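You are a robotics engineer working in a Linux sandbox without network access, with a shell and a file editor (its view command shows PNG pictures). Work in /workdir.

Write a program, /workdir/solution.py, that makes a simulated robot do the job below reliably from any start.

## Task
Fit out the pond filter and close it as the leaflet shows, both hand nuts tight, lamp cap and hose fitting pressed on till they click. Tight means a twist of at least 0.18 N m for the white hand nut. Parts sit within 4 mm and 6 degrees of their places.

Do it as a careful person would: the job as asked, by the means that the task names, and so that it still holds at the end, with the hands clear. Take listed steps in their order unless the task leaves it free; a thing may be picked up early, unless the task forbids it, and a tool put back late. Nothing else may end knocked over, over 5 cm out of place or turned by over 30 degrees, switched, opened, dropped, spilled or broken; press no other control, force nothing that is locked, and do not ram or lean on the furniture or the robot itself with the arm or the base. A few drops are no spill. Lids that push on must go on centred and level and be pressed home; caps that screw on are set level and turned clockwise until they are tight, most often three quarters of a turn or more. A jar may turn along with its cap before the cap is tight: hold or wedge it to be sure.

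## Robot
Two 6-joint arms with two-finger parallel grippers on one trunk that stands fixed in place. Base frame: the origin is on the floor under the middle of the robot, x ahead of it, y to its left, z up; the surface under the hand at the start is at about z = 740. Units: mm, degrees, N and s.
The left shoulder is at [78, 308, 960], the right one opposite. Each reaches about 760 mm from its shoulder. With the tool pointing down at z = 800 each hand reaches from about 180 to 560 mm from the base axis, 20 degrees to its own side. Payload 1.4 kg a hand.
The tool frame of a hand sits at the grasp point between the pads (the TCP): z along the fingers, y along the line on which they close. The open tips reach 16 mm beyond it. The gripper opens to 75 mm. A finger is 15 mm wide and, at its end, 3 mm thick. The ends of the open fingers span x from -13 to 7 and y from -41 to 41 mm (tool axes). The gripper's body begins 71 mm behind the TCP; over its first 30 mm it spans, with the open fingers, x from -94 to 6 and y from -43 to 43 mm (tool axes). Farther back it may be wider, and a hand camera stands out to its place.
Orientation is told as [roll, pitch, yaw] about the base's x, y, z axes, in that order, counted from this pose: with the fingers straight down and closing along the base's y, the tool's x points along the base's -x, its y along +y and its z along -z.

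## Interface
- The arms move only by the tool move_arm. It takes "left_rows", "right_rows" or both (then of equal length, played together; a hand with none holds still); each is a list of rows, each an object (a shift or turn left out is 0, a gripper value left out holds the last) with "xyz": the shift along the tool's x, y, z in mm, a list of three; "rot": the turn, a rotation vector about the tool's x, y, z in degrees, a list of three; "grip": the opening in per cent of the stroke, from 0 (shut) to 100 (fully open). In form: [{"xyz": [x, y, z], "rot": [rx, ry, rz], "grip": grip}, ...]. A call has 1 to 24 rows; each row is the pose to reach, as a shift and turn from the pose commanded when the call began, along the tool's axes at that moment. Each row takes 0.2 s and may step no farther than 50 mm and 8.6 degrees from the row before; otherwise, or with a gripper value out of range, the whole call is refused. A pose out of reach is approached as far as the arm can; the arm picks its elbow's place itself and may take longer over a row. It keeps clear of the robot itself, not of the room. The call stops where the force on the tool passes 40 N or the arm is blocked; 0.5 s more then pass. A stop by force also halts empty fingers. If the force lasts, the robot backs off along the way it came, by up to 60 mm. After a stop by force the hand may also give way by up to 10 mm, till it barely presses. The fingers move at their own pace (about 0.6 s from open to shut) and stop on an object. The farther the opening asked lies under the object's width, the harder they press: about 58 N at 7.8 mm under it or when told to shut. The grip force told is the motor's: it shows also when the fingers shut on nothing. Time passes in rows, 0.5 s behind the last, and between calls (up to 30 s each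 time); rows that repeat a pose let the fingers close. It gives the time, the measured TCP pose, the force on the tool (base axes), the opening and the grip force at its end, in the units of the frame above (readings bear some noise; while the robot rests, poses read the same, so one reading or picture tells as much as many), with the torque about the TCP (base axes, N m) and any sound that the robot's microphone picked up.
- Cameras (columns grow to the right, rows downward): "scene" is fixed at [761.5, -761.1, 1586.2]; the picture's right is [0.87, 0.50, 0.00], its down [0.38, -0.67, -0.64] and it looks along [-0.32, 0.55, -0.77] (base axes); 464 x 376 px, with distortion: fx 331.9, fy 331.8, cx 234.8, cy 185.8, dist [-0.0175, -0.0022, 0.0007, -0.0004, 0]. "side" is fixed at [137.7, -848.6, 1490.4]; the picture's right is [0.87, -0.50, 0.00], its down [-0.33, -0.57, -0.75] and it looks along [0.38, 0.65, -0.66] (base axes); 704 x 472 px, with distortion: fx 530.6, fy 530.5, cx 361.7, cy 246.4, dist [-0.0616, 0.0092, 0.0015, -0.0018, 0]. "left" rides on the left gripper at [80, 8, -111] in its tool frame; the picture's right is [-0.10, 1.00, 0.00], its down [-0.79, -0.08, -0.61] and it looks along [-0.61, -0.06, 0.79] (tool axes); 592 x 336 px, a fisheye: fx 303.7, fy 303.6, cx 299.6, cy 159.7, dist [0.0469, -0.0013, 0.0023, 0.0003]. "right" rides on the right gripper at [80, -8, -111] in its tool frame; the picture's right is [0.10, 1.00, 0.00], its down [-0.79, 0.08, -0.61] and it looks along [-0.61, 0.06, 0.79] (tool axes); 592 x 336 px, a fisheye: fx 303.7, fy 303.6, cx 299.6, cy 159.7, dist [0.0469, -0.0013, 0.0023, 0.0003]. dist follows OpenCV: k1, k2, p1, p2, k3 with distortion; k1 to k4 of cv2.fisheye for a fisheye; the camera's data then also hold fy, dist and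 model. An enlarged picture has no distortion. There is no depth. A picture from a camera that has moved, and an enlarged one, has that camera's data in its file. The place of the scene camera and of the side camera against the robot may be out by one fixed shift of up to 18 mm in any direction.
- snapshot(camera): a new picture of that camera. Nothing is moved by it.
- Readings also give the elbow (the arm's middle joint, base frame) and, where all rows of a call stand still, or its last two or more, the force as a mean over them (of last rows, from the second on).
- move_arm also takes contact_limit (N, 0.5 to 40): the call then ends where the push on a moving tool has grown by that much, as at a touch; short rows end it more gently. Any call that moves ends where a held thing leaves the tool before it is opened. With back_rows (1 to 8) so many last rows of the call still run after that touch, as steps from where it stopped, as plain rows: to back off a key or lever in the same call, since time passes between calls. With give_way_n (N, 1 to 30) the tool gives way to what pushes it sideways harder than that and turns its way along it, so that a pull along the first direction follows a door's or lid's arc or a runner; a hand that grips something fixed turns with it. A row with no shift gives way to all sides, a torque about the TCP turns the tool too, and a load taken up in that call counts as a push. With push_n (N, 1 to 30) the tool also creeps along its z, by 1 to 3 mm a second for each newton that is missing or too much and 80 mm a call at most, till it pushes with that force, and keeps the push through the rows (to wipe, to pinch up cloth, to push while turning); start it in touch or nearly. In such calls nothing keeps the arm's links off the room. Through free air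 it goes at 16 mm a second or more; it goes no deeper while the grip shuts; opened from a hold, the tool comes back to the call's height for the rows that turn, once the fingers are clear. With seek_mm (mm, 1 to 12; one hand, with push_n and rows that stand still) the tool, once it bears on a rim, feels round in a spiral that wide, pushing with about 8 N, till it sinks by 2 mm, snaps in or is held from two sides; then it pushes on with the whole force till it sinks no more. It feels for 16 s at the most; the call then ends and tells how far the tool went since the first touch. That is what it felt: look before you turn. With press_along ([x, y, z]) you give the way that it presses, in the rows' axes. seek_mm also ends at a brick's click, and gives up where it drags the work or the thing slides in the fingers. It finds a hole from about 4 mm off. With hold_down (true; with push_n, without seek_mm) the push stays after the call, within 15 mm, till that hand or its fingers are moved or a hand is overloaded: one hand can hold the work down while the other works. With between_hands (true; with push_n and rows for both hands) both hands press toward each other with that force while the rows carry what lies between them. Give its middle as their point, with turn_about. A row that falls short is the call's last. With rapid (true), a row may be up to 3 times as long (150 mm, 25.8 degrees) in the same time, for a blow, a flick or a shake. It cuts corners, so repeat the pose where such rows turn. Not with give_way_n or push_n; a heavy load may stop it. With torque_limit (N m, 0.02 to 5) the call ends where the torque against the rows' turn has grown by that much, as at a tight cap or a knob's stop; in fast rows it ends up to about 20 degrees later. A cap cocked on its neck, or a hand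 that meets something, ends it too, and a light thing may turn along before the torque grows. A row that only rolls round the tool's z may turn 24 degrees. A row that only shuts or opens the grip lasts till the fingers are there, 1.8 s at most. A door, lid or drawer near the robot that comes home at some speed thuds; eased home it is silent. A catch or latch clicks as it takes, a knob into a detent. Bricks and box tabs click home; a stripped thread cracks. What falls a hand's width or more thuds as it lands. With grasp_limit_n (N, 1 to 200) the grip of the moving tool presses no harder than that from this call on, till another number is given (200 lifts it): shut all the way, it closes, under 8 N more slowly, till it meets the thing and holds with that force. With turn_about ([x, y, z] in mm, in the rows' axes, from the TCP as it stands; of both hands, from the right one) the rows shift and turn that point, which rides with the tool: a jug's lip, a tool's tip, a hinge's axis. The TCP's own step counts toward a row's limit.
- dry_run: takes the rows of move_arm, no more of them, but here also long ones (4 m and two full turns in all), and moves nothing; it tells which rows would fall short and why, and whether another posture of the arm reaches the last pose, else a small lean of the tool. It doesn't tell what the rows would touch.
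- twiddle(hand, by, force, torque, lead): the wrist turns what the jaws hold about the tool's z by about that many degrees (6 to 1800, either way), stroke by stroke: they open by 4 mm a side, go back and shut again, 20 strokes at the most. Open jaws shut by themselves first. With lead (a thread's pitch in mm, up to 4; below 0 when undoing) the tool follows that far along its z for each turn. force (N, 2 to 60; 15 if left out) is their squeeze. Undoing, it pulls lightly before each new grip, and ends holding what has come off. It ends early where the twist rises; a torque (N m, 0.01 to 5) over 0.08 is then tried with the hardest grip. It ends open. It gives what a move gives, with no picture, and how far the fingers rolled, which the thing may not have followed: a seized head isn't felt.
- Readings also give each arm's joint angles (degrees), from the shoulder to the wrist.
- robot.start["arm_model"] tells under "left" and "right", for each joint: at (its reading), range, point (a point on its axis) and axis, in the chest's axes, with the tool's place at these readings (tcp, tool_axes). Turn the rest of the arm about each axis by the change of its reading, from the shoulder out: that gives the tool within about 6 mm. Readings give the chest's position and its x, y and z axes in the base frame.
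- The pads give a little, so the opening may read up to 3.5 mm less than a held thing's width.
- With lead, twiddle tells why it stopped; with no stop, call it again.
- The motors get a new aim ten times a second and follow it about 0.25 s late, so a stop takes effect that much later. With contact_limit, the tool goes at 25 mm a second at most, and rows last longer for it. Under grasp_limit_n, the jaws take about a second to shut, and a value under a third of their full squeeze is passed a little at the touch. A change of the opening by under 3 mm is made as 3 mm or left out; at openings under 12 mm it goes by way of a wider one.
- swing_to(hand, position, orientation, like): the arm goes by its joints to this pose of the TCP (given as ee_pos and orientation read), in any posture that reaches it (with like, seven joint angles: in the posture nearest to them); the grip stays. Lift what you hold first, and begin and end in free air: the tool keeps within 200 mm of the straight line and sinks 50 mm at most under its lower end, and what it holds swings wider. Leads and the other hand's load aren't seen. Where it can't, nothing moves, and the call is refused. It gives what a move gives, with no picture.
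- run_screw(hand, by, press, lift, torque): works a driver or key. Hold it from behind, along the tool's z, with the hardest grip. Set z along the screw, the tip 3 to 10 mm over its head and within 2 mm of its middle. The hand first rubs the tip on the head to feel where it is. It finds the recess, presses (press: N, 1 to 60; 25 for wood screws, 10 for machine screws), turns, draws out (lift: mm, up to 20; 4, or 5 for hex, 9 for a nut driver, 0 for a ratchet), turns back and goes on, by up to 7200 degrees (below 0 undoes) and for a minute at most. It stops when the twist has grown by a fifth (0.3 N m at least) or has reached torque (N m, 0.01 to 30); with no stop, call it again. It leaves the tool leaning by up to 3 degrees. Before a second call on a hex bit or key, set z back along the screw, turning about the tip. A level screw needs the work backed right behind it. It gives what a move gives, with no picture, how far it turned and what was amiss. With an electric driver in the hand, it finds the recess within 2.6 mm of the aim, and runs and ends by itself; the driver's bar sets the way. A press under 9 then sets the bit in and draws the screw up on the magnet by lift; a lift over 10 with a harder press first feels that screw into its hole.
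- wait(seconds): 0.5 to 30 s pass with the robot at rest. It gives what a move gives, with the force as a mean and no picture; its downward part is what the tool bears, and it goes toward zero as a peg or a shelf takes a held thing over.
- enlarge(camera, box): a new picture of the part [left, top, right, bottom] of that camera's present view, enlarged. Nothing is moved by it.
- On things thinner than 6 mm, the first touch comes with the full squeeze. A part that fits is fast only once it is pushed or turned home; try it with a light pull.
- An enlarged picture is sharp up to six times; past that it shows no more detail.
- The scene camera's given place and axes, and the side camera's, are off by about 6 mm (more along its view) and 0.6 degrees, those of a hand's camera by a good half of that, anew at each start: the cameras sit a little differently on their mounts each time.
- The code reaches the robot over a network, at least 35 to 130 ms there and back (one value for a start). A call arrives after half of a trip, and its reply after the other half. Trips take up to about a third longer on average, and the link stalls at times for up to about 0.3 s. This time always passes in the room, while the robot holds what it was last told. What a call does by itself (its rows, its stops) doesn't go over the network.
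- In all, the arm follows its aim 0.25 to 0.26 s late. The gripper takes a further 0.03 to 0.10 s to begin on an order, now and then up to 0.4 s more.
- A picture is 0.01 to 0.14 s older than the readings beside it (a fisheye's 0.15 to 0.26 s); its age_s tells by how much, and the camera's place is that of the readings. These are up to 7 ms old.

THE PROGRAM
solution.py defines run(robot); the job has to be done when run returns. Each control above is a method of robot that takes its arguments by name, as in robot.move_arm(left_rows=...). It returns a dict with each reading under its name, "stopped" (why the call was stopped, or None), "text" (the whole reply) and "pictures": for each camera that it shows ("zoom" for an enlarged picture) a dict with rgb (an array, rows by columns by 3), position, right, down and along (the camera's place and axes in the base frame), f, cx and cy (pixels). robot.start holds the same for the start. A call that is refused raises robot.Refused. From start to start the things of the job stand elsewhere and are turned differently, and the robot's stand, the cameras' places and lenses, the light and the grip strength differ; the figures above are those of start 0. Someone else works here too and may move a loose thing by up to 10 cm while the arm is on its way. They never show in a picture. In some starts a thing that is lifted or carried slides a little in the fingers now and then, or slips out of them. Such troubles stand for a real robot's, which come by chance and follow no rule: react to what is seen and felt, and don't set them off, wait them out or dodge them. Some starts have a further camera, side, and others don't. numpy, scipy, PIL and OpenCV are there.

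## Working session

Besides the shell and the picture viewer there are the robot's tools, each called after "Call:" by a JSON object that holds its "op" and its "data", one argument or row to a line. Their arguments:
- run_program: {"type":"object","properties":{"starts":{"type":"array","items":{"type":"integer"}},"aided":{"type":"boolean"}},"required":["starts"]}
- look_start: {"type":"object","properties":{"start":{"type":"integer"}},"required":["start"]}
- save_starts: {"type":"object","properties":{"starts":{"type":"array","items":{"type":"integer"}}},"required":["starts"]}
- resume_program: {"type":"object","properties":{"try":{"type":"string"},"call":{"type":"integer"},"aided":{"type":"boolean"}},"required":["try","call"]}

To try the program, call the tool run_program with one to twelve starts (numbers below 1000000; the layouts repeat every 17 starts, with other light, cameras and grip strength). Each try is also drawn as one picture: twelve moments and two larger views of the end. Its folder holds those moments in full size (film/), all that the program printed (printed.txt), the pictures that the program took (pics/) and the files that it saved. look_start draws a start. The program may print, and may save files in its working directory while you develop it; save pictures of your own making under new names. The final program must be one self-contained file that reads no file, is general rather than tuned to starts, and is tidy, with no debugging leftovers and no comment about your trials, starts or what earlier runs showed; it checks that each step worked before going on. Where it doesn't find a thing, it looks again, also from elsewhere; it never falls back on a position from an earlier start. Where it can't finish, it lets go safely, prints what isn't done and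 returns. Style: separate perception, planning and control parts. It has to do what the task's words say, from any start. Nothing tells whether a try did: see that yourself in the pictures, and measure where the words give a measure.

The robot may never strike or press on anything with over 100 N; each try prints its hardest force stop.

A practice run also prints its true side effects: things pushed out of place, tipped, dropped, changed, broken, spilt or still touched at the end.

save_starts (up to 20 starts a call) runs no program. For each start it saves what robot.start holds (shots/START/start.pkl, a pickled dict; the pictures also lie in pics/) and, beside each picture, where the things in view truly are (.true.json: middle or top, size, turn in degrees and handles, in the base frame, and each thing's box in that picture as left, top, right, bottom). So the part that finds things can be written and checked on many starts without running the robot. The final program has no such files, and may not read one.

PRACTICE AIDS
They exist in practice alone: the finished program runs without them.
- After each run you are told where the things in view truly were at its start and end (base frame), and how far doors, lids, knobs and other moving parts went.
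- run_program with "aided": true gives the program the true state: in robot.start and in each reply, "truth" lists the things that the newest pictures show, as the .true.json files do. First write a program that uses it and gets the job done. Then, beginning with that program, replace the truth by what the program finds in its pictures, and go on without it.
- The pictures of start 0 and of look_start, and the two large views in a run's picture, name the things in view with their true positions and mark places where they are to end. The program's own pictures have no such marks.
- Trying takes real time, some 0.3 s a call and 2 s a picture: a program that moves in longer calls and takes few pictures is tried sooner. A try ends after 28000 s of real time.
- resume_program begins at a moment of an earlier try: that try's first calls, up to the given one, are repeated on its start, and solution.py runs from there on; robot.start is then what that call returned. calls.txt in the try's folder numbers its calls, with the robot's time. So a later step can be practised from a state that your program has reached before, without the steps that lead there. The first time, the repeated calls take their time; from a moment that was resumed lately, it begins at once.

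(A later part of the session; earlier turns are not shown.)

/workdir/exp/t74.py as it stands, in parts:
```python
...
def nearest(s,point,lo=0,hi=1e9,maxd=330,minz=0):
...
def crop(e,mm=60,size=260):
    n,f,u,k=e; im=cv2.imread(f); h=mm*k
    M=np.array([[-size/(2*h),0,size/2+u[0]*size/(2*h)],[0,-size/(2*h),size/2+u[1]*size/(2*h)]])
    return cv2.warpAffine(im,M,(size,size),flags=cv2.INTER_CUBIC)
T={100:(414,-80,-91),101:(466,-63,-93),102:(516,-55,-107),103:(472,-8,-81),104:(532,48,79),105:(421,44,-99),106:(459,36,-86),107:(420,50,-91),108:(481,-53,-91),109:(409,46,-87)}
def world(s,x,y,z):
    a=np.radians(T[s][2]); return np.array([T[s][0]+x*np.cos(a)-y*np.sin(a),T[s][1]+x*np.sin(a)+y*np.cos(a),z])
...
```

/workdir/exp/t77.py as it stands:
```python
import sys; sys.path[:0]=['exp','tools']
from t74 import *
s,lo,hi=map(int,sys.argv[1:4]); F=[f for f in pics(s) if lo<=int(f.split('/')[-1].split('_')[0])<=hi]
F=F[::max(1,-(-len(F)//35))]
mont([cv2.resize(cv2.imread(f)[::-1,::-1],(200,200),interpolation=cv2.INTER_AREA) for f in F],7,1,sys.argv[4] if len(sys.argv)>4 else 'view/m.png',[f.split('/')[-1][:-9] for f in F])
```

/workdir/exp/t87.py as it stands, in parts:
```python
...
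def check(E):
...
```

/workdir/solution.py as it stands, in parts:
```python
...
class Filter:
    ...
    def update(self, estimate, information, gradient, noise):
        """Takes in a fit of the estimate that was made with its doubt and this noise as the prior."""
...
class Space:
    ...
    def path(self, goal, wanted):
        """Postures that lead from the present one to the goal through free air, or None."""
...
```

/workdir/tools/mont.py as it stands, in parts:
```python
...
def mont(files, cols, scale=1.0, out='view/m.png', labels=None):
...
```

Call:
{"op": "run_program", "data": {
  "starts": [118,119,120,122,123,125,126,133,134,138],
  "aided": false
}}

```text
start 118: the program ran to its end; ended at 2362 s after 1240 calls; force stops 0; side effects: none; picture: runs/047_start118/film.png
truly, at the start (base frame, mm): filter tank middle [466.0, -63.0, 804.0], turned -93.0 degrees; yellow divider middle [252.0, -13.0, 792.0], turned -9.0 degrees; white divider middle [296.0, -20.0, 792.0], turned -9.0 degrees; grey standpipe middle [603.0, 65.0, 784.0], turned -6.0 degrees; orange cartridge middle [457.0, 486.0, 786.0], turned 90.0 degrees; purple cartridge middle [521.0, 395.0, 786.0], turned 4.0 degrees; blue filter pad middle [422.0, 317.0, 787.0], turned -85.0 degrees; red filter pad middle [530.0, 183.0, 787.0], turned -109.0 degrees; green filter pad middle [399.0, 182.0, 787.0], turned 11.0 degrees; black filter brush middle [274.0, 129.0, 786.0], turned 33.0 degrees; black filter brush middle [663.0, 310.0, 786.0], turned 1.0 degrees; black filter brush middle [242.0, 264.0, 786.0], turned 150.0 degrees; green filter lid middle [433.0, -324.0, 755.0], turned -1.0 degrees; ultraviolet lamp middle [256.0, -125.0, 801.0], turned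 -99.0 degrees; white hand nut middle [555.0, -447.0, 749.0], turned 53.0 degrees; white hand nut middle [485.0, -491.0, 749.0], turned 94.0 degrees
truly, at the end (base frame, mm): filter tank middle [466.0, -63.0, 804.0], turned -93.0 degrees; yellow divider middle [469.0, 1.0, 792.0], turned -93.0 degrees; white divider middle [465.0, -104.0, 792.0], turned -93.0 degrees; grey standpipe middle [461.0, -147.0, 792.0], turned -80.0 degrees; orange cartridge middle [416.0, -145.0, 794.0], turned 56.0 degrees; purple cartridge middle [506.0, -150.0, 794.0], turned -105.0 degrees; blue filter pad middle [470.0, -19.0, 795.0], turned -94.0 degrees; red filter pad middle [466.0, -51.0, 795.0], turned -93.0 degrees; green filter pad middle [465.0, -85.0, 795.0], turned -93.0 degrees; black filter brush middle [427.0, 35.0, 794.0], turned 74.0 degrees; black filter brush middle [471.0, 32.0, 794.0], turned 13.0 degrees; black filter brush middle [517.0, 29.0, 794.0], turned 115.0 degrees; green filter lid middle [467.0, -63.0, 863.0], turned -93.0 degrees; ultraviolet lamp middle [463.0, -147.0, 826.0], turned 132.0 degrees; white hand nut middle [474.0, 79.0, 862.0], turned 95.0 degrees; white hand nut middle [458.0, -205.0, 862.0], turned 49.0 degrees
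The filter is fitted out and closed: both nuts are tight, and cap and fitting have clicked.

start 119: the program ran to its end; ended at 2651 s after 1368 calls; force stops 0; side effects: none; picture: runs/047_start119/film.png
truly, at the start (base frame, mm): filter tank middle [516.0, -55.0, 804.0], turned -108.0 degrees; yellow divider middle [269.0, 13.0, 792.0], turned 17.0 degrees; white divider middle [311.0, 26.0, 792.0], turned 17.0 degrees; grey standpipe middle [496.0, 177.0, 784.0], turned 92.0 degrees; orange cartridge middle [392.0, 269.0, 786.0], turned -172.0 degrees; purple cartridge middle [364.0, 446.0, 786.0], turned -68.0 degrees; blue filter pad middle [673.0, 272.0, 787.0], turned 38.0 degrees; red filter pad middle [321.0, 204.0, 787.0], turned 13.0 degrees; green filter pad middle [522.0, 237.0, 787.0], turned -98.0 degrees; black filter brush middle [359.0, 355.0, 786.0], turned -10.0 degrees; black filter brush middle [546.0, 425.0, 786.0], turned 0.0 degrees; black filter brush middle [486.0, 302.0, 786.0], turned 152.0 degrees; green filter lid middle [432.0, -351.0, 755.0], turned 2.0 degrees; ultraviolet lamp middle [321.0, -86.0, 801.0], turned -73.0 degrees; white hand nut middle [411.0, -510.0, 749.0], turned 23.0 degrees; white hand nut middle [479.0, -477.0, 749.0], turned 146.0 degrees
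truly, at the end (base frame, mm): filter tank middle [516.0, -56.0, 804.0], turned -108.0 degrees; yellow divider middle [537.0, 5.0, 792.0], turned 72.0 degrees; white divider middle [505.0, -95.0, 792.0], turned -108.0 degrees; grey standpipe middle [491.0, -135.0, 792.0], turned 73.0 degrees; orange cartridge middle [448.0, -122.0, 794.0], turned 79.0 degrees; purple cartridge middle [534.0, -149.0, 794.0], turned 167.0 degrees; blue filter pad middle [531.0, -14.0, 795.0], turned 72.0 degrees; red filter pad middle [521.0, -44.0, 795.0], turned -108.0 degrees; green filter pad middle [510.0, -77.0, 795.0], turned -108.0 degrees; black filter brush middle [546.0, 35.0, 794.0], turned -44.0 degrees; black filter brush middle [503.0, 49.0, 794.0], turned -33.0 degrees; black filter brush middle [589.0, 21.0, 794.0], turned 149.0 degrees; green filter lid middle [516.0, -57.0, 863.0], turned -108.0 degrees; ultraviolet lamp middle [490.0, -136.0, 826.0], turned 72.0 degrees; white hand nut middle [473.0, -191.0, 862.0], turned -17.0 degrees; white hand nut middle [560.0, 80.0, 862.0], turned 165.0 degrees
Setback with the hose fitting: the fingers don't get to the hose fitting.
Setback with the lid: stopped in row 7 (right hand): the held thing left the tool; the commanded pose is now the measured one.
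The filter is fitted out and closed: both nuts are tight, and cap and fitting have clicked.

start 120: the program ran to its end; ended at 2150 s after 1096 calls; force stops 0; side effects: none; picture: runs/047_start120/film.png
truly, at the start (base frame, mm): filter tank middle [472.0, -8.0, 804.0], turned -80.0 degrees; yellow divider middle [238.0, 18.0, 792.0], turned 15.0 degrees; white divider middle [280.0, 29.0, 792.0], turned 15.0 degrees; grey standpipe middle [301.0, 144.0, 784.0], turned -103.0 degrees; orange cartridge middle [624.0, 225.0, 786.0], turned -105.0 degrees; purple cartridge middle [568.0, 427.0, 786.0], turned -147.0 degrees; blue filter pad middle [444.0, 459.0, 787.0], turned -19.0 degrees; red filter pad middle [499.0, 234.0, 787.0], turned -91.0 degrees; green filter pad middle [248.0, 355.0, 787.0], turned -164.0 degrees; black filter brush middle [570.0, 304.0, 786.0], turned -131.0 degrees; black filter brush middle [387.0, 222.0, 786.0], turned -32.0 degrees; black filter brush middle [284.0, 225.0, 786.0], turned 27.0 degrees; green filter lid middle [479.0, -291.0, 755.0], turned -1.0 degrees; ultraviolet lamp middle [286.0, -83.0, 801.0], turned -75.0 degrees; white hand nut middle [275.0, -427.0, 749.0], turned 146.0 degrees; white hand nut middle [374.0, -419.0, 749.0], turned -166.0 degrees
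truly, at the end (base frame, mm): filter tank middle [472.0, -8.0, 804.0], turned -81.0 degrees; yellow divider middle [461.0, 55.0, 792.0], turned 99.0 degrees; white divider middle [478.0, -49.0, 792.0], turned -81.0 degrees; grey standpipe middle [486.0, -91.0, 792.0], turned -156.0 degrees; orange cartridge middle [441.0, -98.0, 794.0], turned -174.0 degrees; purple cartridge middle [530.0, -83.0, 794.0], turned 114.0 degrees; blue filter pad middle [464.0, 36.0, 795.0], turned -81.0 degrees; red filter pad middle [470.0, 4.0, 795.0], turned -81.0 degrees; green filter pad middle [476.0, -30.0, 795.0], turned -81.0 degrees; black filter brush middle [501.0, 93.0, 794.0], turned -124.0 degrees; black filter brush middle [412.0, 79.0, 794.0], turned -9.0 degrees; black filter brush middle [456.0, 86.0, 794.0], turned -26.0 degrees; green filter lid middle [471.0, -8.0, 863.0], turned -81.0 degrees; ultraviolet lamp middle [485.0, -90.0, 826.0], turned -51.0 degrees; white hand nut middle [495.0, -148.0, 862.0], turned -166.0 degrees; white hand nut middle [448.0, 132.0, 862.0], turned -118.0 degrees
Setback with the hose fitting: the hose fitting is not where it was.
The filter is fitted out and closed: both nuts are tight, and cap and fitting have clicked.

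start 122: the program ran to its end; ended at 2132 s after 1061 calls; force stops 1, the hardest at 40 N; side effects: none; picture: runs/047_start122/film.png
truly, at the start (base frame, mm): filter tank middle [421.0, 44.0, 804.0], turned -99.0 degrees; yellow divider middle [208.0, 119.0, 792.0], turned -10.0 degrees; white divider middle [251.0, 111.0, 792.0], turned -10.0 degrees; grey standpipe middle [570.0, 69.0, 784.0], turned 151.0 degrees; orange cartridge middle [390.0, 392.0, 786.0], turned -138.0 degrees; purple cartridge middle [484.0, 471.0, 786.0], turned 145.0 degrees; blue filter pad middle [647.0, 443.0, 787.0], turned -178.0 degrees; red filter pad middle [503.0, 263.0, 787.0], turned -86.0 degrees; green filter pad middle [513.0, 392.0, 787.0], turned -97.0 degrees; black filter brush middle [201.0, 255.0, 786.0], turned -102.0 degrees; black filter brush middle [253.0, 382.0, 786.0], turned -47.0 degrees; black filter brush middle [220.0, 455.0, 786.0], turned -140.0 degrees; green filter lid middle [410.0, -222.0, 755.0], turned 0.0 degrees; ultraviolet lamp middle [209.0, 7.0, 801.0], turned -100.0 degrees; white hand nut middle [276.0, -407.0, 749.0], turned -124.0 degrees; white hand nut middle [501.0, -358.0, 749.0], turned 172.0 degrees
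truly, at the end (base frame, mm): filter tank middle [421.0, 44.0, 804.0], turned -99.0 degrees; yellow divider middle [430.0, 107.0, 792.0], turned 81.0 degrees; white divider middle [415.0, 4.0, 792.0], turned 81.0 degrees; grey standpipe middle [408.0, -39.0, 792.0], turned 80.0 degrees; orange cartridge middle [364.0, -32.0, 794.0], turned -164.0 degrees; purple cartridge middle [453.0, -46.0, 794.0], turned 120.0 degrees; blue filter pad middle [429.0, 87.0, 795.0], turned -99.0 degrees; red filter pad middle [424.0, 55.0, 795.0], turned -99.0 degrees; green filter pad middle [417.0, 24.0, 795.0], turned -99.0 degrees; black filter brush middle [481.0, 131.0, 794.0], turned -23.0 degrees; black filter brush middle [436.0, 138.0, 794.0], turned -72.0 degrees; black filter brush middle [391.0, 145.0, 794.0], turned 165.0 degrees; green filter lid middle [422.0, 45.0, 863.0], turned -99.0 degrees; ultraviolet lamp middle [409.0, -38.0, 826.0], turned -38.0 degrees; white hand nut middle [443.0, 184.0, 862.0], turned -139.0 degrees; white hand nut middle [398.0, -96.0, 862.0], turned 177.0 degrees
Setback with the white divider: stopped in row 4 (left hand): the force on the tool passed its limit at 40 N (the readings are from after the stop); the commanded pose is now the measured one.
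The filter is fitted out and closed: both nuts are tight, and cap and fitting have clicked.

start 123: the program ran to its end; ended at 2213 s after 1153 calls; force stops 0; side effects: none; picture: runs/047_start123/film.png
truly, at the start (base frame, mm): filter tank middle [458.0, 36.0, 804.0], turned -86.0 degrees; yellow divider middle [262.0, 44.0, 792.0], turned -1.0 degrees; white divider middle [306.0, 43.0, 792.0], turned -1.0 degrees; grey standpipe middle [582.0, 45.0, 784.0], turned 109.0 degrees; orange cartridge middle [568.0, 268.0, 786.0], turned 80.0 degrees; purple cartridge middle [736.0, 430.0, 786.0], turned 41.0 degrees; blue filter pad middle [298.0, 432.0, 787.0], turned 23.0 degrees; red filter pad middle [441.0, 263.0, 787.0], turned -65.0 degrees; green filter pad middle [436.0, 523.0, 787.0], turned 23.0 degrees; black filter brush middle [637.0, 378.0, 786.0], turned -2.0 degrees; black filter brush middle [258.0, 180.0, 786.0], turned 85.0 degrees; black filter brush middle [430.0, 358.0, 786.0], turned -18.0 degrees; green filter lid middle [460.0, -222.0, 755.0], turned 0.0 degrees; ultraviolet lamp middle [280.0, -67.0, 801.0], turned -91.0 degrees; white hand nut middle [474.0, -351.0, 749.0], turned -85.0 degrees; white hand nut middle [690.0, -384.0, 749.0], turned 73.0 degrees
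truly, at the end (base frame, mm): filter tank middle [458.0, 36.0, 804.0], turned -87.0 degrees; yellow divider middle [455.0, 100.0, 792.0], turned 93.0 degrees; white divider middle [460.0, -5.0, 792.0], turned -87.0 degrees; grey standpipe middle [463.0, -48.0, 792.0], turned 61.0 degrees; orange cartridge middle [419.0, -50.0, 794.0], turned 9.0 degrees; purple cartridge middle [509.0, -45.0, 794.0], turned -120.0 degrees; blue filter pad middle [456.0, 81.0, 795.0], turned -87.0 degrees; red filter pad middle [457.0, 48.0, 795.0], turned -87.0 degrees; green filter pad middle [460.0, 15.0, 795.0], turned -87.0 degrees; black filter brush middle [408.0, 128.0, 794.0], turned 0.0 degrees; black filter brush middle [498.0, 134.0, 794.0], turned 118.0 degrees; black filter brush middle [452.0, 131.0, 794.0], turned -90.0 degrees; green filter lid middle [458.0, 36.0, 863.0], turned -87.0 degrees; ultraviolet lamp middle [463.0, -48.0, 826.0], turned -56.0 degrees; white hand nut middle [467.0, -106.0, 862.0], turned -82.0 degrees; white hand nut middle [450.0, 178.0, 862.0], turned 100.0 degrees
The filter is fitted out and closed: both nuts are tight, and cap and fitting have clicked.

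start 125: the program ran to its end; ended at 2203 s after 1117 calls; force stops 0; side effects: none; picture: runs/047_start125/film.png
truly, at the start (base frame, mm): filter tank middle [481.0, -54.0, 804.0], turned -91.0 degrees; yellow divider middle [258.0, 19.0, 792.0], turned 31.0 degrees; white divider middle [295.0, 42.0, 792.0], turned 31.0 degrees; grey standpipe middle [608.0, 69.0, 784.0], turned 35.0 degrees; orange cartridge middle [483.0, 418.0, 786.0], turned -65.0 degrees; purple cartridge middle [257.0, 313.0, 786.0], turned -115.0 degrees; blue filter pad middle [406.0, 260.0, 787.0], turned -93.0 degrees; red filter pad middle [491.0, 163.0, 787.0], turned 95.0 degrees; green filter pad middle [618.0, 398.0, 787.0], turned 155.0 degrees; black filter brush middle [400.0, 408.0, 786.0], turned 147.0 degrees; black filter brush middle [302.0, 177.0, 786.0], turned -16.0 degrees; black filter brush middle [604.0, 241.0, 786.0], turned -164.0 degrees; green filter lid middle [438.0, -326.0, 755.0], turned 0.0 degrees; ultraviolet lamp middle [332.0, -64.0, 801.0], turned -59.0 degrees; white hand nut middle [467.0, -510.0, 749.0], turned -147.0 degrees; white hand nut middle [448.0, -594.0, 749.0], turned -39.0 degrees
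truly, at the end (base frame, mm): filter tank middle [480.0, -53.0, 804.0], turned -91.0 degrees; yellow divider middle [482.0, 10.0, 792.0], turned 89.0 degrees; white divider middle [480.0, -94.0, 792.0], turned -91.0 degrees; grey standpipe middle [478.0, -137.0, 792.0], turned -43.0 degrees; orange cartridge middle [433.0, -136.0, 794.0], turned -112.0 degrees; purple cartridge middle [523.0, -138.0, 794.0], turned 152.0 degrees; blue filter pad middle [481.0, -9.0, 795.0], turned -92.0 degrees; red filter pad middle [482.0, -42.0, 795.0], turned 88.0 degrees; green filter pad middle [480.0, -75.0, 795.0], turned 89.0 degrees; black filter brush middle [483.0, 42.0, 794.0], turned 130.0 degrees; black filter brush middle [528.0, 40.0, 794.0], turned 12.0 degrees; black filter brush middle [438.0, 43.0, 794.0], turned -167.0 degrees; green filter lid middle [479.0, -53.0, 863.0], turned -92.0 degrees; ultraviolet lamp middle [478.0, -137.0, 826.0], turned 89.0 degrees; white hand nut middle [484.0, 89.0, 862.0], turned -97.0 degrees; white hand nut middle [477.0, -195.0, 862.0], turned 8.0 degrees
The filter is fitted out and closed: both nuts are tight, and cap and fitting have clicked.

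start 126: the program ran to its end; ended at 2165 s after 1103 calls; force stops 0; side effects: none; picture: runs/047_start126/film.png
truly, at the start (base frame, mm): filter tank middle [409.0, 46.0, 804.0], turned -87.0 degrees; yellow divider middle [212.0, 75.0, 792.0], turned -7.0 degrees; white divider middle [256.0, 69.0, 792.0], turned -7.0 degrees; grey standpipe middle [512.0, 274.0, 784.0], turned 79.0 degrees; orange cartridge middle [648.0, 379.0, 786.0], turned -154.0 degrees; purple cartridge middle [639.0, 288.0, 786.0], turned -18.0 degrees; blue filter pad middle [231.0, 318.0, 787.0], turned 3.0 degrees; red filter pad middle [546.0, 446.0, 787.0], turned 10.0 degrees; green filter pad middle [403.0, 495.0, 787.0], turned 104.0 degrees; black filter brush middle [421.0, 261.0, 786.0], turned -35.0 degrees; black filter brush middle [348.0, 262.0, 786.0], turned -92.0 degrees; black filter brush middle [363.0, 361.0, 786.0], turned -86.0 degrees; green filter lid middle [410.0, -272.0, 755.0], turned 0.0 degrees; ultraviolet lamp middle [218.0, -37.0, 801.0], turned -97.0 degrees; white hand nut middle [477.0, -428.0, 749.0], turned 66.0 degrees; white hand nut middle [230.0, -409.0, 749.0], turned 118.0 degrees
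truly, at the end (base frame, mm): filter tank middle [409.0, 46.0, 804.0], turned -87.0 degrees; yellow divider middle [407.0, 110.0, 792.0], turned 93.0 degrees; white divider middle [412.0, 5.0, 792.0], turned 93.0 degrees; grey standpipe middle [414.0, -37.0, 792.0], turned 6.0 degrees; orange cartridge middle [369.0, -40.0, 794.0], turned 89.0 degrees; purple cartridge middle [459.0, -35.0, 794.0], turned -14.0 degrees; blue filter pad middle [407.0, 91.0, 795.0], turned -87.0 degrees; red filter pad middle [408.0, 58.0, 795.0], turned -87.0 degrees; green filter pad middle [409.0, 25.0, 795.0], turned 93.0 degrees; black filter brush middle [360.0, 139.0, 794.0], turned -32.0 degrees; black filter brush middle [450.0, 143.0, 794.0], turned -164.0 degrees; black filter brush middle [404.0, 141.0, 794.0], turned -173.0 degrees; green filter lid middle [409.0, 46.0, 863.0], turned -87.0 degrees; ultraviolet lamp middle [413.0, -38.0, 826.0], turned -12.0 degrees; white hand nut middle [417.0, -96.0, 862.0], turned 142.0 degrees; white hand nut middle [402.0, 188.0, 862.0], turned -168.0 degrees
Setback with the lamp cap: the lamp cap is not where it was.
The filter is fitted out and closed: both nuts are tight, and cap and fitting have clicked.

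start 133: the program ran to its end; ended at 2175 s after 1076 calls; force stops 0; side effects: none; picture: runs/047_start133/film.png
truly, at the start (base frame, mm): filter tank middle [399.0, 6.0, 804.0], turned -89.0 degrees; yellow divider middle [224.0, 59.0, 792.0], turned -8.0 degrees; white divider middle [268.0, 52.0, 792.0], turned -8.0 degrees; grey standpipe middle [328.0, 349.0, 784.0], turned 57.0 degrees; orange cartridge middle [360.0, 242.0, 786.0], turned -51.0 degrees; purple cartridge middle [236.0, 241.0, 786.0], turned 91.0 degrees; blue filter pad middle [494.0, 289.0, 787.0], turned -119.0 degrees; red filter pad middle [548.0, 44.0, 787.0], turned 166.0 degrees; green filter pad middle [419.0, 432.0, 787.0], turned 17.0 degrees; black filter brush middle [497.0, 489.0, 786.0], turned -101.0 degrees; black filter brush middle [339.0, 420.0, 786.0], turned 162.0 degrees; black filter brush middle [605.0, 417.0, 786.0], turned 165.0 degrees; green filter lid middle [363.0, -308.0, 755.0], turned 1.0 degrees; ultraviolet lamp middle [229.0, -53.0, 801.0], turned -98.0 degrees; white hand nut middle [264.0, -531.0, 749.0], turned -108.0 degrees; white hand nut middle [482.0, -539.0, 749.0], turned -159.0 degrees
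truly, at the end (base frame, mm): filter tank middle [399.0, 6.0, 804.0], turned -89.0 degrees; yellow divider middle [399.0, 70.0, 792.0], turned 91.0 degrees; white divider middle [400.0, -35.0, 792.0], turned -89.0 degrees; grey standpipe middle [401.0, -78.0, 792.0], turned -31.0 degrees; orange cartridge middle [356.0, -78.0, 794.0], turned -50.0 degrees; purple cartridge middle [446.0, -77.0, 794.0], turned 32.0 degrees; blue filter pad middle [400.0, 51.0, 795.0], turned -89.0 degrees; red filter pad middle [401.0, 18.0, 795.0], turned 91.0 degrees; green filter pad middle [401.0, -15.0, 795.0], turned -89.0 degrees; black filter brush middle [443.0, 102.0, 794.0], turned 156.0 degrees; black filter brush middle [397.0, 101.0, 794.0], turned 58.0 degrees; black filter brush middle [353.0, 100.0, 794.0], turned 152.0 degrees; green filter lid middle [399.0, 6.0, 863.0], turned -89.0 degrees; ultraviolet lamp middle [401.0, -77.0, 826.0], turned -14.0 degrees; white hand nut middle [401.0, -136.0, 862.0], turned -40.0 degrees; white hand nut middle [397.0, 148.0, 862.0], turned -81.0 degrees
Setback with the hose fitting: the hose fitting is not where it was.
The filter is fitted out and closed: both nuts are tight, and cap and fitting have clicked.

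start 134: the program ran to its end; ended at 2698 s after 1403 calls; force stops 0; side effects: none; picture: runs/047_start134/film.png
truly, at the start (base frame, mm): filter tank middle [414.0, -80.0, 804.0], turned -91.0 degrees; yellow divider middle [227.0, -40.0, 792.0], turned -4.0 degrees; white divider middle [271.0, -43.0, 792.0], turned -4.0 degrees; grey standpipe middle [325.0, 127.0, 784.0], turned 135.0 degrees; orange cartridge middle [497.0, 307.0, 786.0], turned -169.0 degrees; purple cartridge middle [343.0, 373.0, 786.0], turned -56.0 degrees; blue filter pad middle [322.0, 205.0, 787.0], turned 96.0 degrees; red filter pad middle [450.0, 105.0, 787.0], turned -90.0 degrees; green filter pad middle [435.0, 151.0, 787.0], turned 93.0 degrees; black filter brush middle [645.0, 333.0, 786.0], turned 58.0 degrees; black filter brush middle [251.0, 88.0, 786.0], turned 129.0 degrees; black filter brush middle [214.0, 311.0, 786.0], turned 145.0 degrees; green filter lid middle [331.0, -366.0, 755.0], turned -8.0 degrees; ultraviolet lamp middle [240.0, -151.0, 801.0], turned -94.0 degrees; white hand nut middle [543.0, -177.0, 749.0], turned -18.0 degrees; white hand nut middle [340.0, -566.0, 749.0], turned -71.0 degrees
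truly, at the end (base frame, mm): filter tank middle [443.0, -63.0, 804.0], turned -76.0 degrees; yellow divider middle [428.0, -1.0, 792.0], turned -75.0 degrees; white divider middle [454.0, -103.0, 792.0], turned -76.0 degrees; grey standpipe middle [465.0, -144.0, 792.0], turned 145.0 degrees; orange cartridge middle [421.0, -156.0, 794.0], turned 67.0 degrees; purple cartridge middle [508.0, -133.0, 794.0], turned -161.0 degrees; blue filter pad middle [432.0, -19.0, 795.0], turned 105.0 degrees; red filter pad middle [442.0, -51.0, 795.0], turned -75.0 degrees; green filter pad middle [449.0, -84.0, 795.0], turned 104.0 degrees; black filter brush middle [419.0, 29.0, 794.0], turned 90.0 degrees; black filter brush middle [376.0, 18.0, 794.0], turned 145.0 degrees; black filter brush middle [463.0, 41.0, 794.0], turned 116.0 degrees; green filter lid middle [443.0, -62.0, 863.0], turned -76.0 degrees; ultraviolet lamp middle [463.0, -144.0, 826.0], turned -84.0 degrees; white hand nut middle [408.0, 74.0, 862.0], turned -65.0 degrees; white hand nut middle [479.0, -201.0, 862.0], turned -19.0 degrees
Setback with the lamp cap: the tank is not where it was.
The filter is fitted out and closed: both nuts are tight, and cap and fitting have clicked.

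start 138: the program ran to its end; ended at 2507 s after 1306 calls; force stops 0; side effects: none; picture: runs/047_start138/film.png
truly, at the start (base frame, mm): filter tank middle [533.0, 47.0, 804.0], turned 79.0 degrees; yellow divider middle [337.0, 151.0, 792.0], turned -14.0 degrees; white divider middle [380.0, 140.0, 792.0], turned -14.0 degrees; grey standpipe middle [339.0, 487.0, 784.0], turned 161.0 degrees; orange cartridge middle [264.0, 446.0, 786.0], turned 39.0 degrees; purple cartridge middle [350.0, 361.0, 786.0], turned -19.0 degrees; blue filter pad middle [727.0, 326.0, 787.0], turned -79.0 degrees; red filter pad middle [471.0, 269.0, 787.0], turned -85.0 degrees; green filter pad middle [500.0, 341.0, 787.0], turned -99.0 degrees; black filter brush middle [489.0, 428.0, 786.0], turned 120.0 degrees; black filter brush middle [619.0, 482.0, 786.0], turned 98.0 degrees; black filter brush middle [444.0, 515.0, 786.0], turned -38.0 degrees; green filter lid middle [446.0, -220.0, 755.0], turned 1.0 degrees; ultraviolet lamp middle [330.0, 39.0, 801.0], turned -104.0 degrees; white hand nut middle [401.0, -378.0, 749.0], turned -71.0 degrees; white hand nut middle [257.0, -421.0, 749.0], turned 68.0 degrees
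truly, at the end (base frame, mm): filter tank middle [531.0, 48.0, 804.0], turned 79.0 degrees; yellow divider middle [520.0, -15.0, 792.0], turned -101.0 degrees; white divider middle [540.0, 88.0, 792.0], turned 79.0 degrees; grey standpipe middle [548.0, 130.0, 792.0], turned 117.0 degrees; orange cartridge middle [593.0, 121.0, 794.0], turned -53.0 degrees; purple cartridge middle [504.0, 139.0, 794.0], turned -47.0 degrees; blue filter pad middle [523.0, 3.0, 795.0], turned -101.0 degrees; red filter pad middle [529.0, 36.0, 795.0], turned -102.0 degrees; green filter pad middle [535.0, 69.0, 795.0], turned -101.0 degrees; black filter brush middle [557.0, -55.0, 794.0], turned 92.0 degrees; black filter brush middle [469.0, -37.0, 794.0], turned 69.0 degrees; black filter brush middle [513.0, -46.0, 794.0], turned -96.0 degrees; green filter lid middle [530.0, 47.0, 863.0], turned 79.0 degrees; ultraviolet lamp middle [547.0, 129.0, 826.0], turned 123.0 degrees; white hand nut middle [504.0, -91.0, 862.0], turned -43.0 degrees; white hand nut middle [559.0, 187.0, 862.0], turned -94.0 degrees
Setback with the hose fitting: the hose fitting is not where it was.
The filter is fitted out and closed: both nuts are tight, and cap and fitting have clicked.
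```

```bash
cd /workdir; cmp solution.py backups/final_c14a.py && cmp solution.py runs/047_start134/solution.py && echo "solution = tested c14a"; cat > exp/t90.py <<'E'
import sys; sys.path[:0]=['exp','tools']
from t87 import check
E={
118:((466,-63,-93),dict(yd=(469,1,792,-93),wd=(465,-104,792,-93),sp=(461,-147,792),oc=(416,-145,794),pc=(506,-150,794),bp=(470,-19,795,-94),rp=(466,-51,795,-93),gp=(465,-85,795,-93),b=[(427,35,794),(471,32,794),(517,29,794)],lid=(467,-63,863,-93),lamp=(463,-147,826),n=[(474,79,862),(458,-205,862)])),
119:((516,-56,-108),dict(yd=(537,5,792,72),wd=(505,-95,792,-108),sp=(491,-135,792),oc=(448,-122,794),pc=(534,-149,794),bp=(531,-14,795,72),rp=(521,-44,795,-108),gp=(510,-77,795,-108),b=[(546,35,794),(503,49,794),(589,21,794)],lid=(516,-57,863,-108),lamp=(490,-136,826),n=[(473,-191,862),(560,80,862)])),
120:((472,-8,-81),dict(yd=(461,55,792,99),wd=(478,-49,792,-81),sp=(486,-91,792),oc=(441,-98,794),pc=(530,-83,794),bp=(464,36,795,-81),rp=(470,4,795,-81),gp=(476,-30,795,-81),b=[(501,93,794),(412,79,794),(456,86,794)],lid=(471,-8,863,-81),lamp=(485,-90,826),n=[(495,-148,862),(448,132,862)])),
122:((421,44,-99),dict(yd=(430,107,792,81),wd=(415,4,792,81),sp=(408,-39,792),oc=(364,-32,794),pc=(453,-46,794),bp=(429,87,795,-99),rp=(424,55,795,-99),gp=(417,24,795,-99),b=[(481,131,794),(436,138,794),(391,145,794)],lid=(422,45,863,-99),lamp=(409,-38,826),n=[(443,184,862),(398,-96,862)])),
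123:((458,36,-87),dict(yd=(455,100,792,93),wd=(460,-5,792,-87),sp=(463,-48,792),oc=(419,-50,794),pc=(509,-45,794),bp=(456,81,795,-87),rp=(457,48,795,-87),gp=(460,15,795,-87),b=[(408,128,794),(498,134,794),(452,131,794)],lid=(458,36,863,-87),lamp=(463,-48,826),n=[(467,-106,862),(450,178,862)])),
125:((480,-53,-91),dict(yd=(482,10,792,89),wd=(480,-94,792,-91),sp=(478,-137,792),oc=(433,-136,794),pc=(523,-138,794),bp=(481,-9,795,-92),rp=(482,-42,795,88),gp=(480,-75,795,89),b=[(483,42,794),(528,40,794),(438,43,794)],lid=(479,-53,863,-92),lamp=(478,-137,826),n=[(484,89,862),(477,-195,862)])),
126:((409,46,-87),dict(yd=(407,110,792,93),wd=(412,5,792,93),sp=(414,-37,792),oc=(369,-40,794),pc=(459,-35,794),bp=(407,91,795,-87),rp=(408,58,795,-87),gp=(409,25,795,93),b=[(360,139,794),(450,143,794),(404,141,794)],lid=(409,46,863,-87),lamp=(413,-38,826),n=[(417,-96,862),(402,188,862)])),
133:((399,6,-89),dict(yd=(399,70,792,91),wd=(400,-35,792,-89),sp=(401,-78,792),oc=(356,-78,794),pc=(446,-77,794),bp=(400,51,795,-89),rp=(401,18,795,91),gp=(401,-15,795,-89),b=[(443,102,794),(397,101,794),(353,100,794)],lid=(399,6,863,-89),lamp=(401,-77,826),n=[(401,-136,862),(397,148,862)])),
134:((443,-63,-76),dict(yd=(428,-1,792,-75),wd=(454,-103,792,-76),sp=(465,-144,792),oc=(421,-156,794),pc=(508,-133,794),bp=(432,-19,795,105),rp=(442,-51,795,-75),gp=(449,-84,795,104),b=[(419,29,794),(376,18,794),(463,41,794)],lid=(443,-62,863,-76),lamp=(463,-144,826),n=[(408,74,862),(479,-201,862)])),
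138:((531,48,79),dict(yd=(520,-15,792,-101),wd=(540,88,792,79),sp=(548,130,792),oc=(593,121,794),pc=(504,139,794),bp=(523,3,795,-101),rp=(529,36,795,-102),gp=(535,69,795,-101),b=[(557,-55,794),(469,-37,794),(513,-46,794)],lid=(530,47,863,79),lamp=(547,129,826),n=[(504,-91,862),(559,187,862)]))}
if __name__=='__main__':
    check(E)
    from t74 import *
    T.clear(); T.update({s:v[0] for s,v in E.items()})
    ims,lab=[],[]
    for s in T:
        for x in (-95,84):
            for e in nearest(s,world(s,x,0,872))[-2:]: ims.append(crop(e,45,200)); lab.append(f'{s} {e[0]}')
    mont(ims,8,1,'view/m.png',lab)
E
export RUN=047; python3 exp/t90.py; ls runs/047_start134/pics | grep png | sort -n | tail -1; python3 exp/t77.py 134 1130 1480 view/m2.png
```

```text
solution = tested c14a
118 worst mm (1.7, 'bp') worst deg 1.0
119 worst mm (1.8, 'rp') worst deg 0
120 worst mm (1.8, 'n') worst deg 0
122 worst mm (1.5, 'lamp') worst deg 0
123 worst mm (1.7, 'pc') worst deg 0
125 worst mm (1.9, 'rp') worst deg 1.0
126 worst mm (1.4, 'yd') worst deg 0
133 worst mm (2.3, 'rp') worst deg 0
134 worst mm (2.0, 'rp') worst deg 1.0
138 worst mm (2.0, 'oc') worst deg 1.0
1472_zoom.png
```

View /workdir/view/m.png

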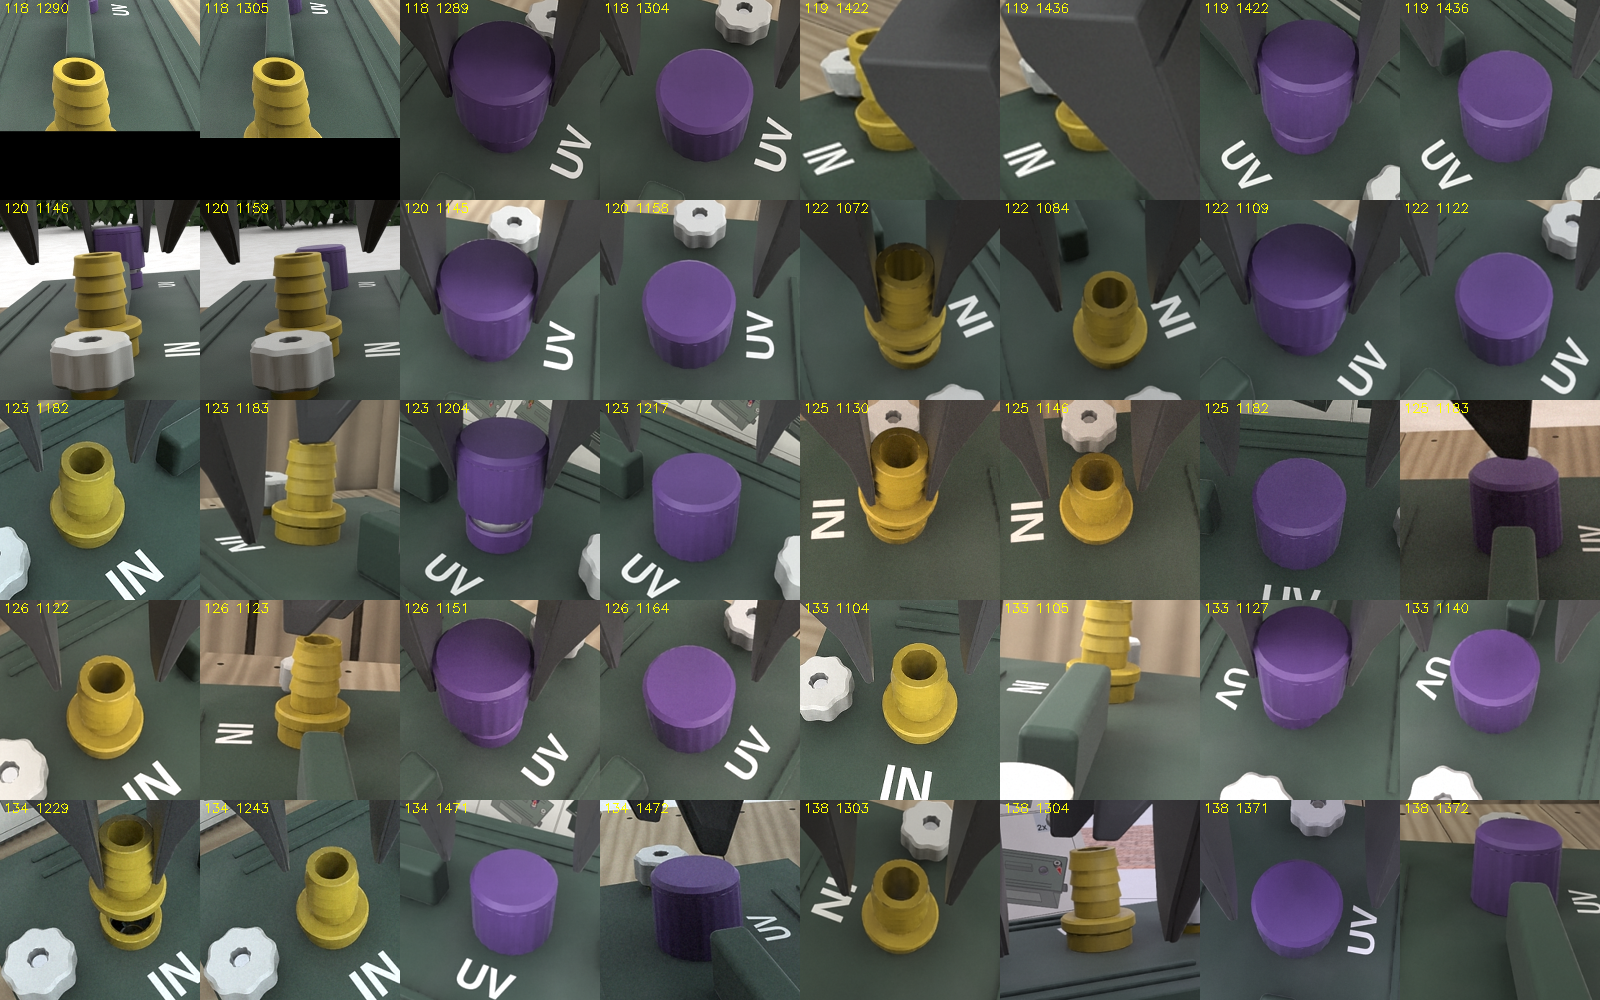

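View /workdir/view/m2.png

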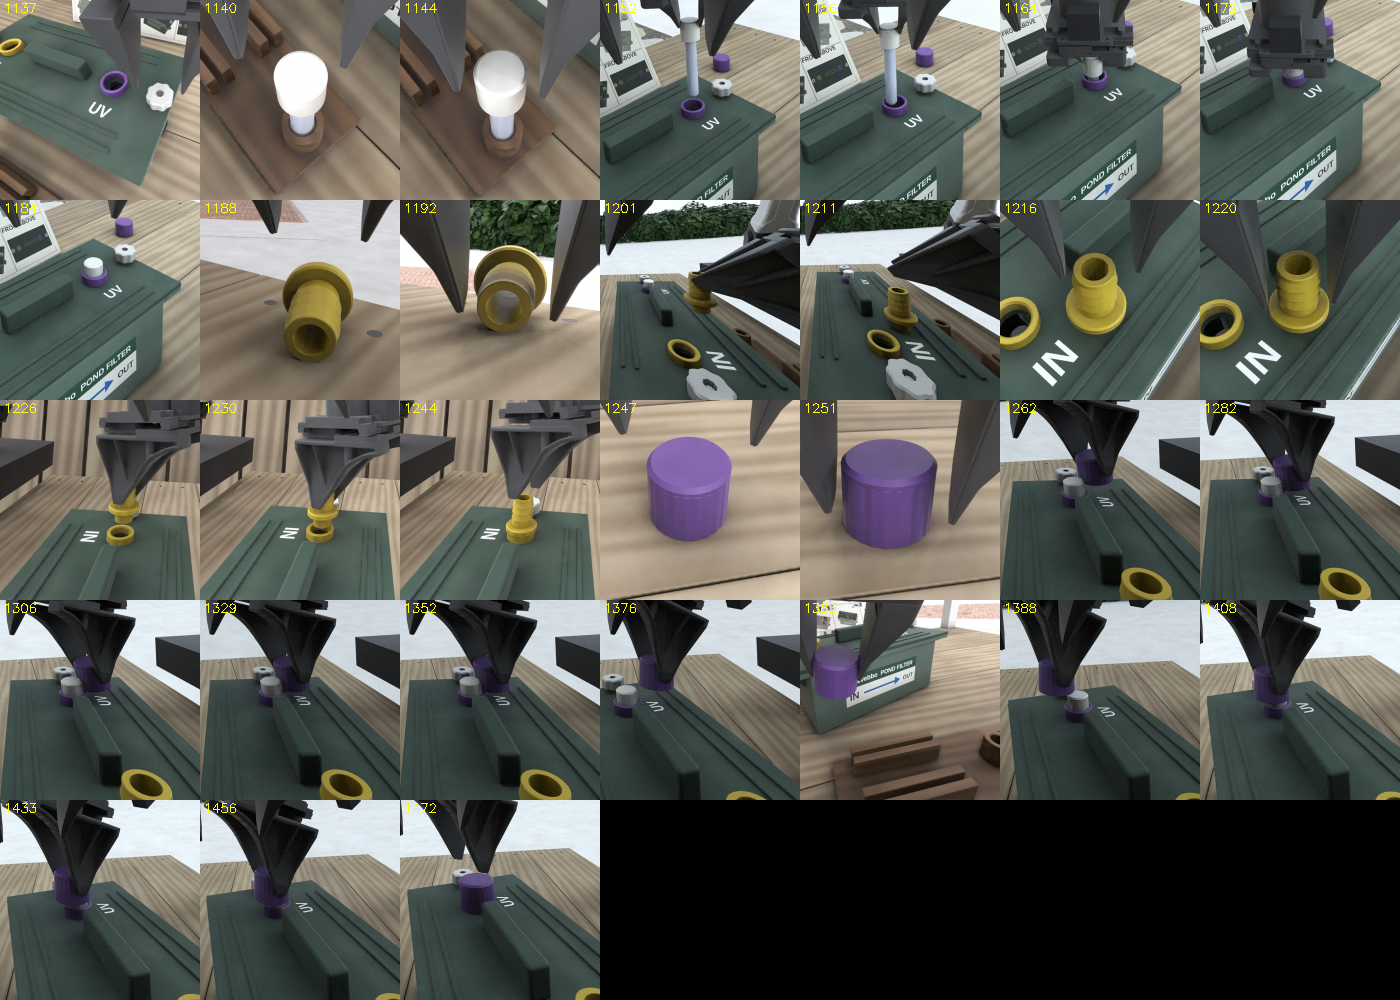

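View /workdir/runs/047_start134/film.png

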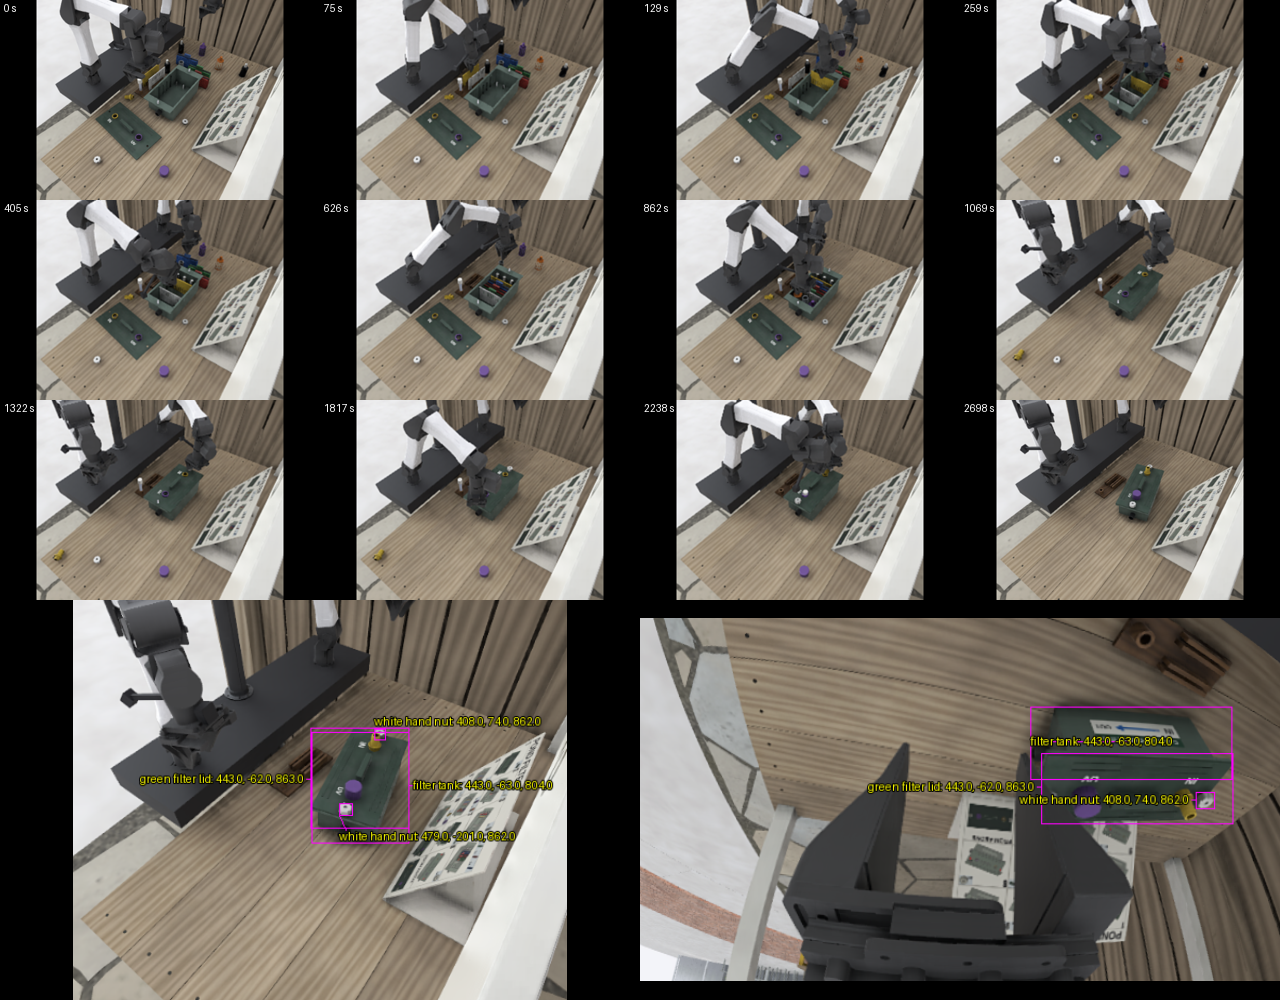

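```bash
cd /workdir && cmp solution.py backups/final_c14a.py && echo "identical to tested build" && python3 -m py_compile solution.py && echo compiled && wc -l solution.py && grep -nE "open\(|pickle|np\.load|imread|imwrite|truth|os\.environ|\.save\(" solution.py | head -20; echo ---; grep -nE "^import|^from" solution.py; echo ---; grep -niE "#.*(start [0-9]|trial|earlier run|batch|try [0-9]|debug)" solution.py | head
```

```text
identical to tested build
compiled
2799 solution.py
2169:    def open(self, opening):
2332:            self.arm.open(self.opening)
2492:        self.arm.open(self.opening)
2501:        arm.open(15)
2507:        arm.open(self.opening)
2570:        self.arm.open(self.opening)
2763:        self.rig.arms[limb].open(thing.width + 2 * GAP)
---
7:import collections
8:import contextlib
9:import copy
10:import functools
11:import itertools
13:import cv2
14:import numpy as np
15:from scipy.sparse.csgraph import dijkstra
16:from scipy.spatial import ConvexHull
17:from scipy.spatial.transform import Rotation
---
```

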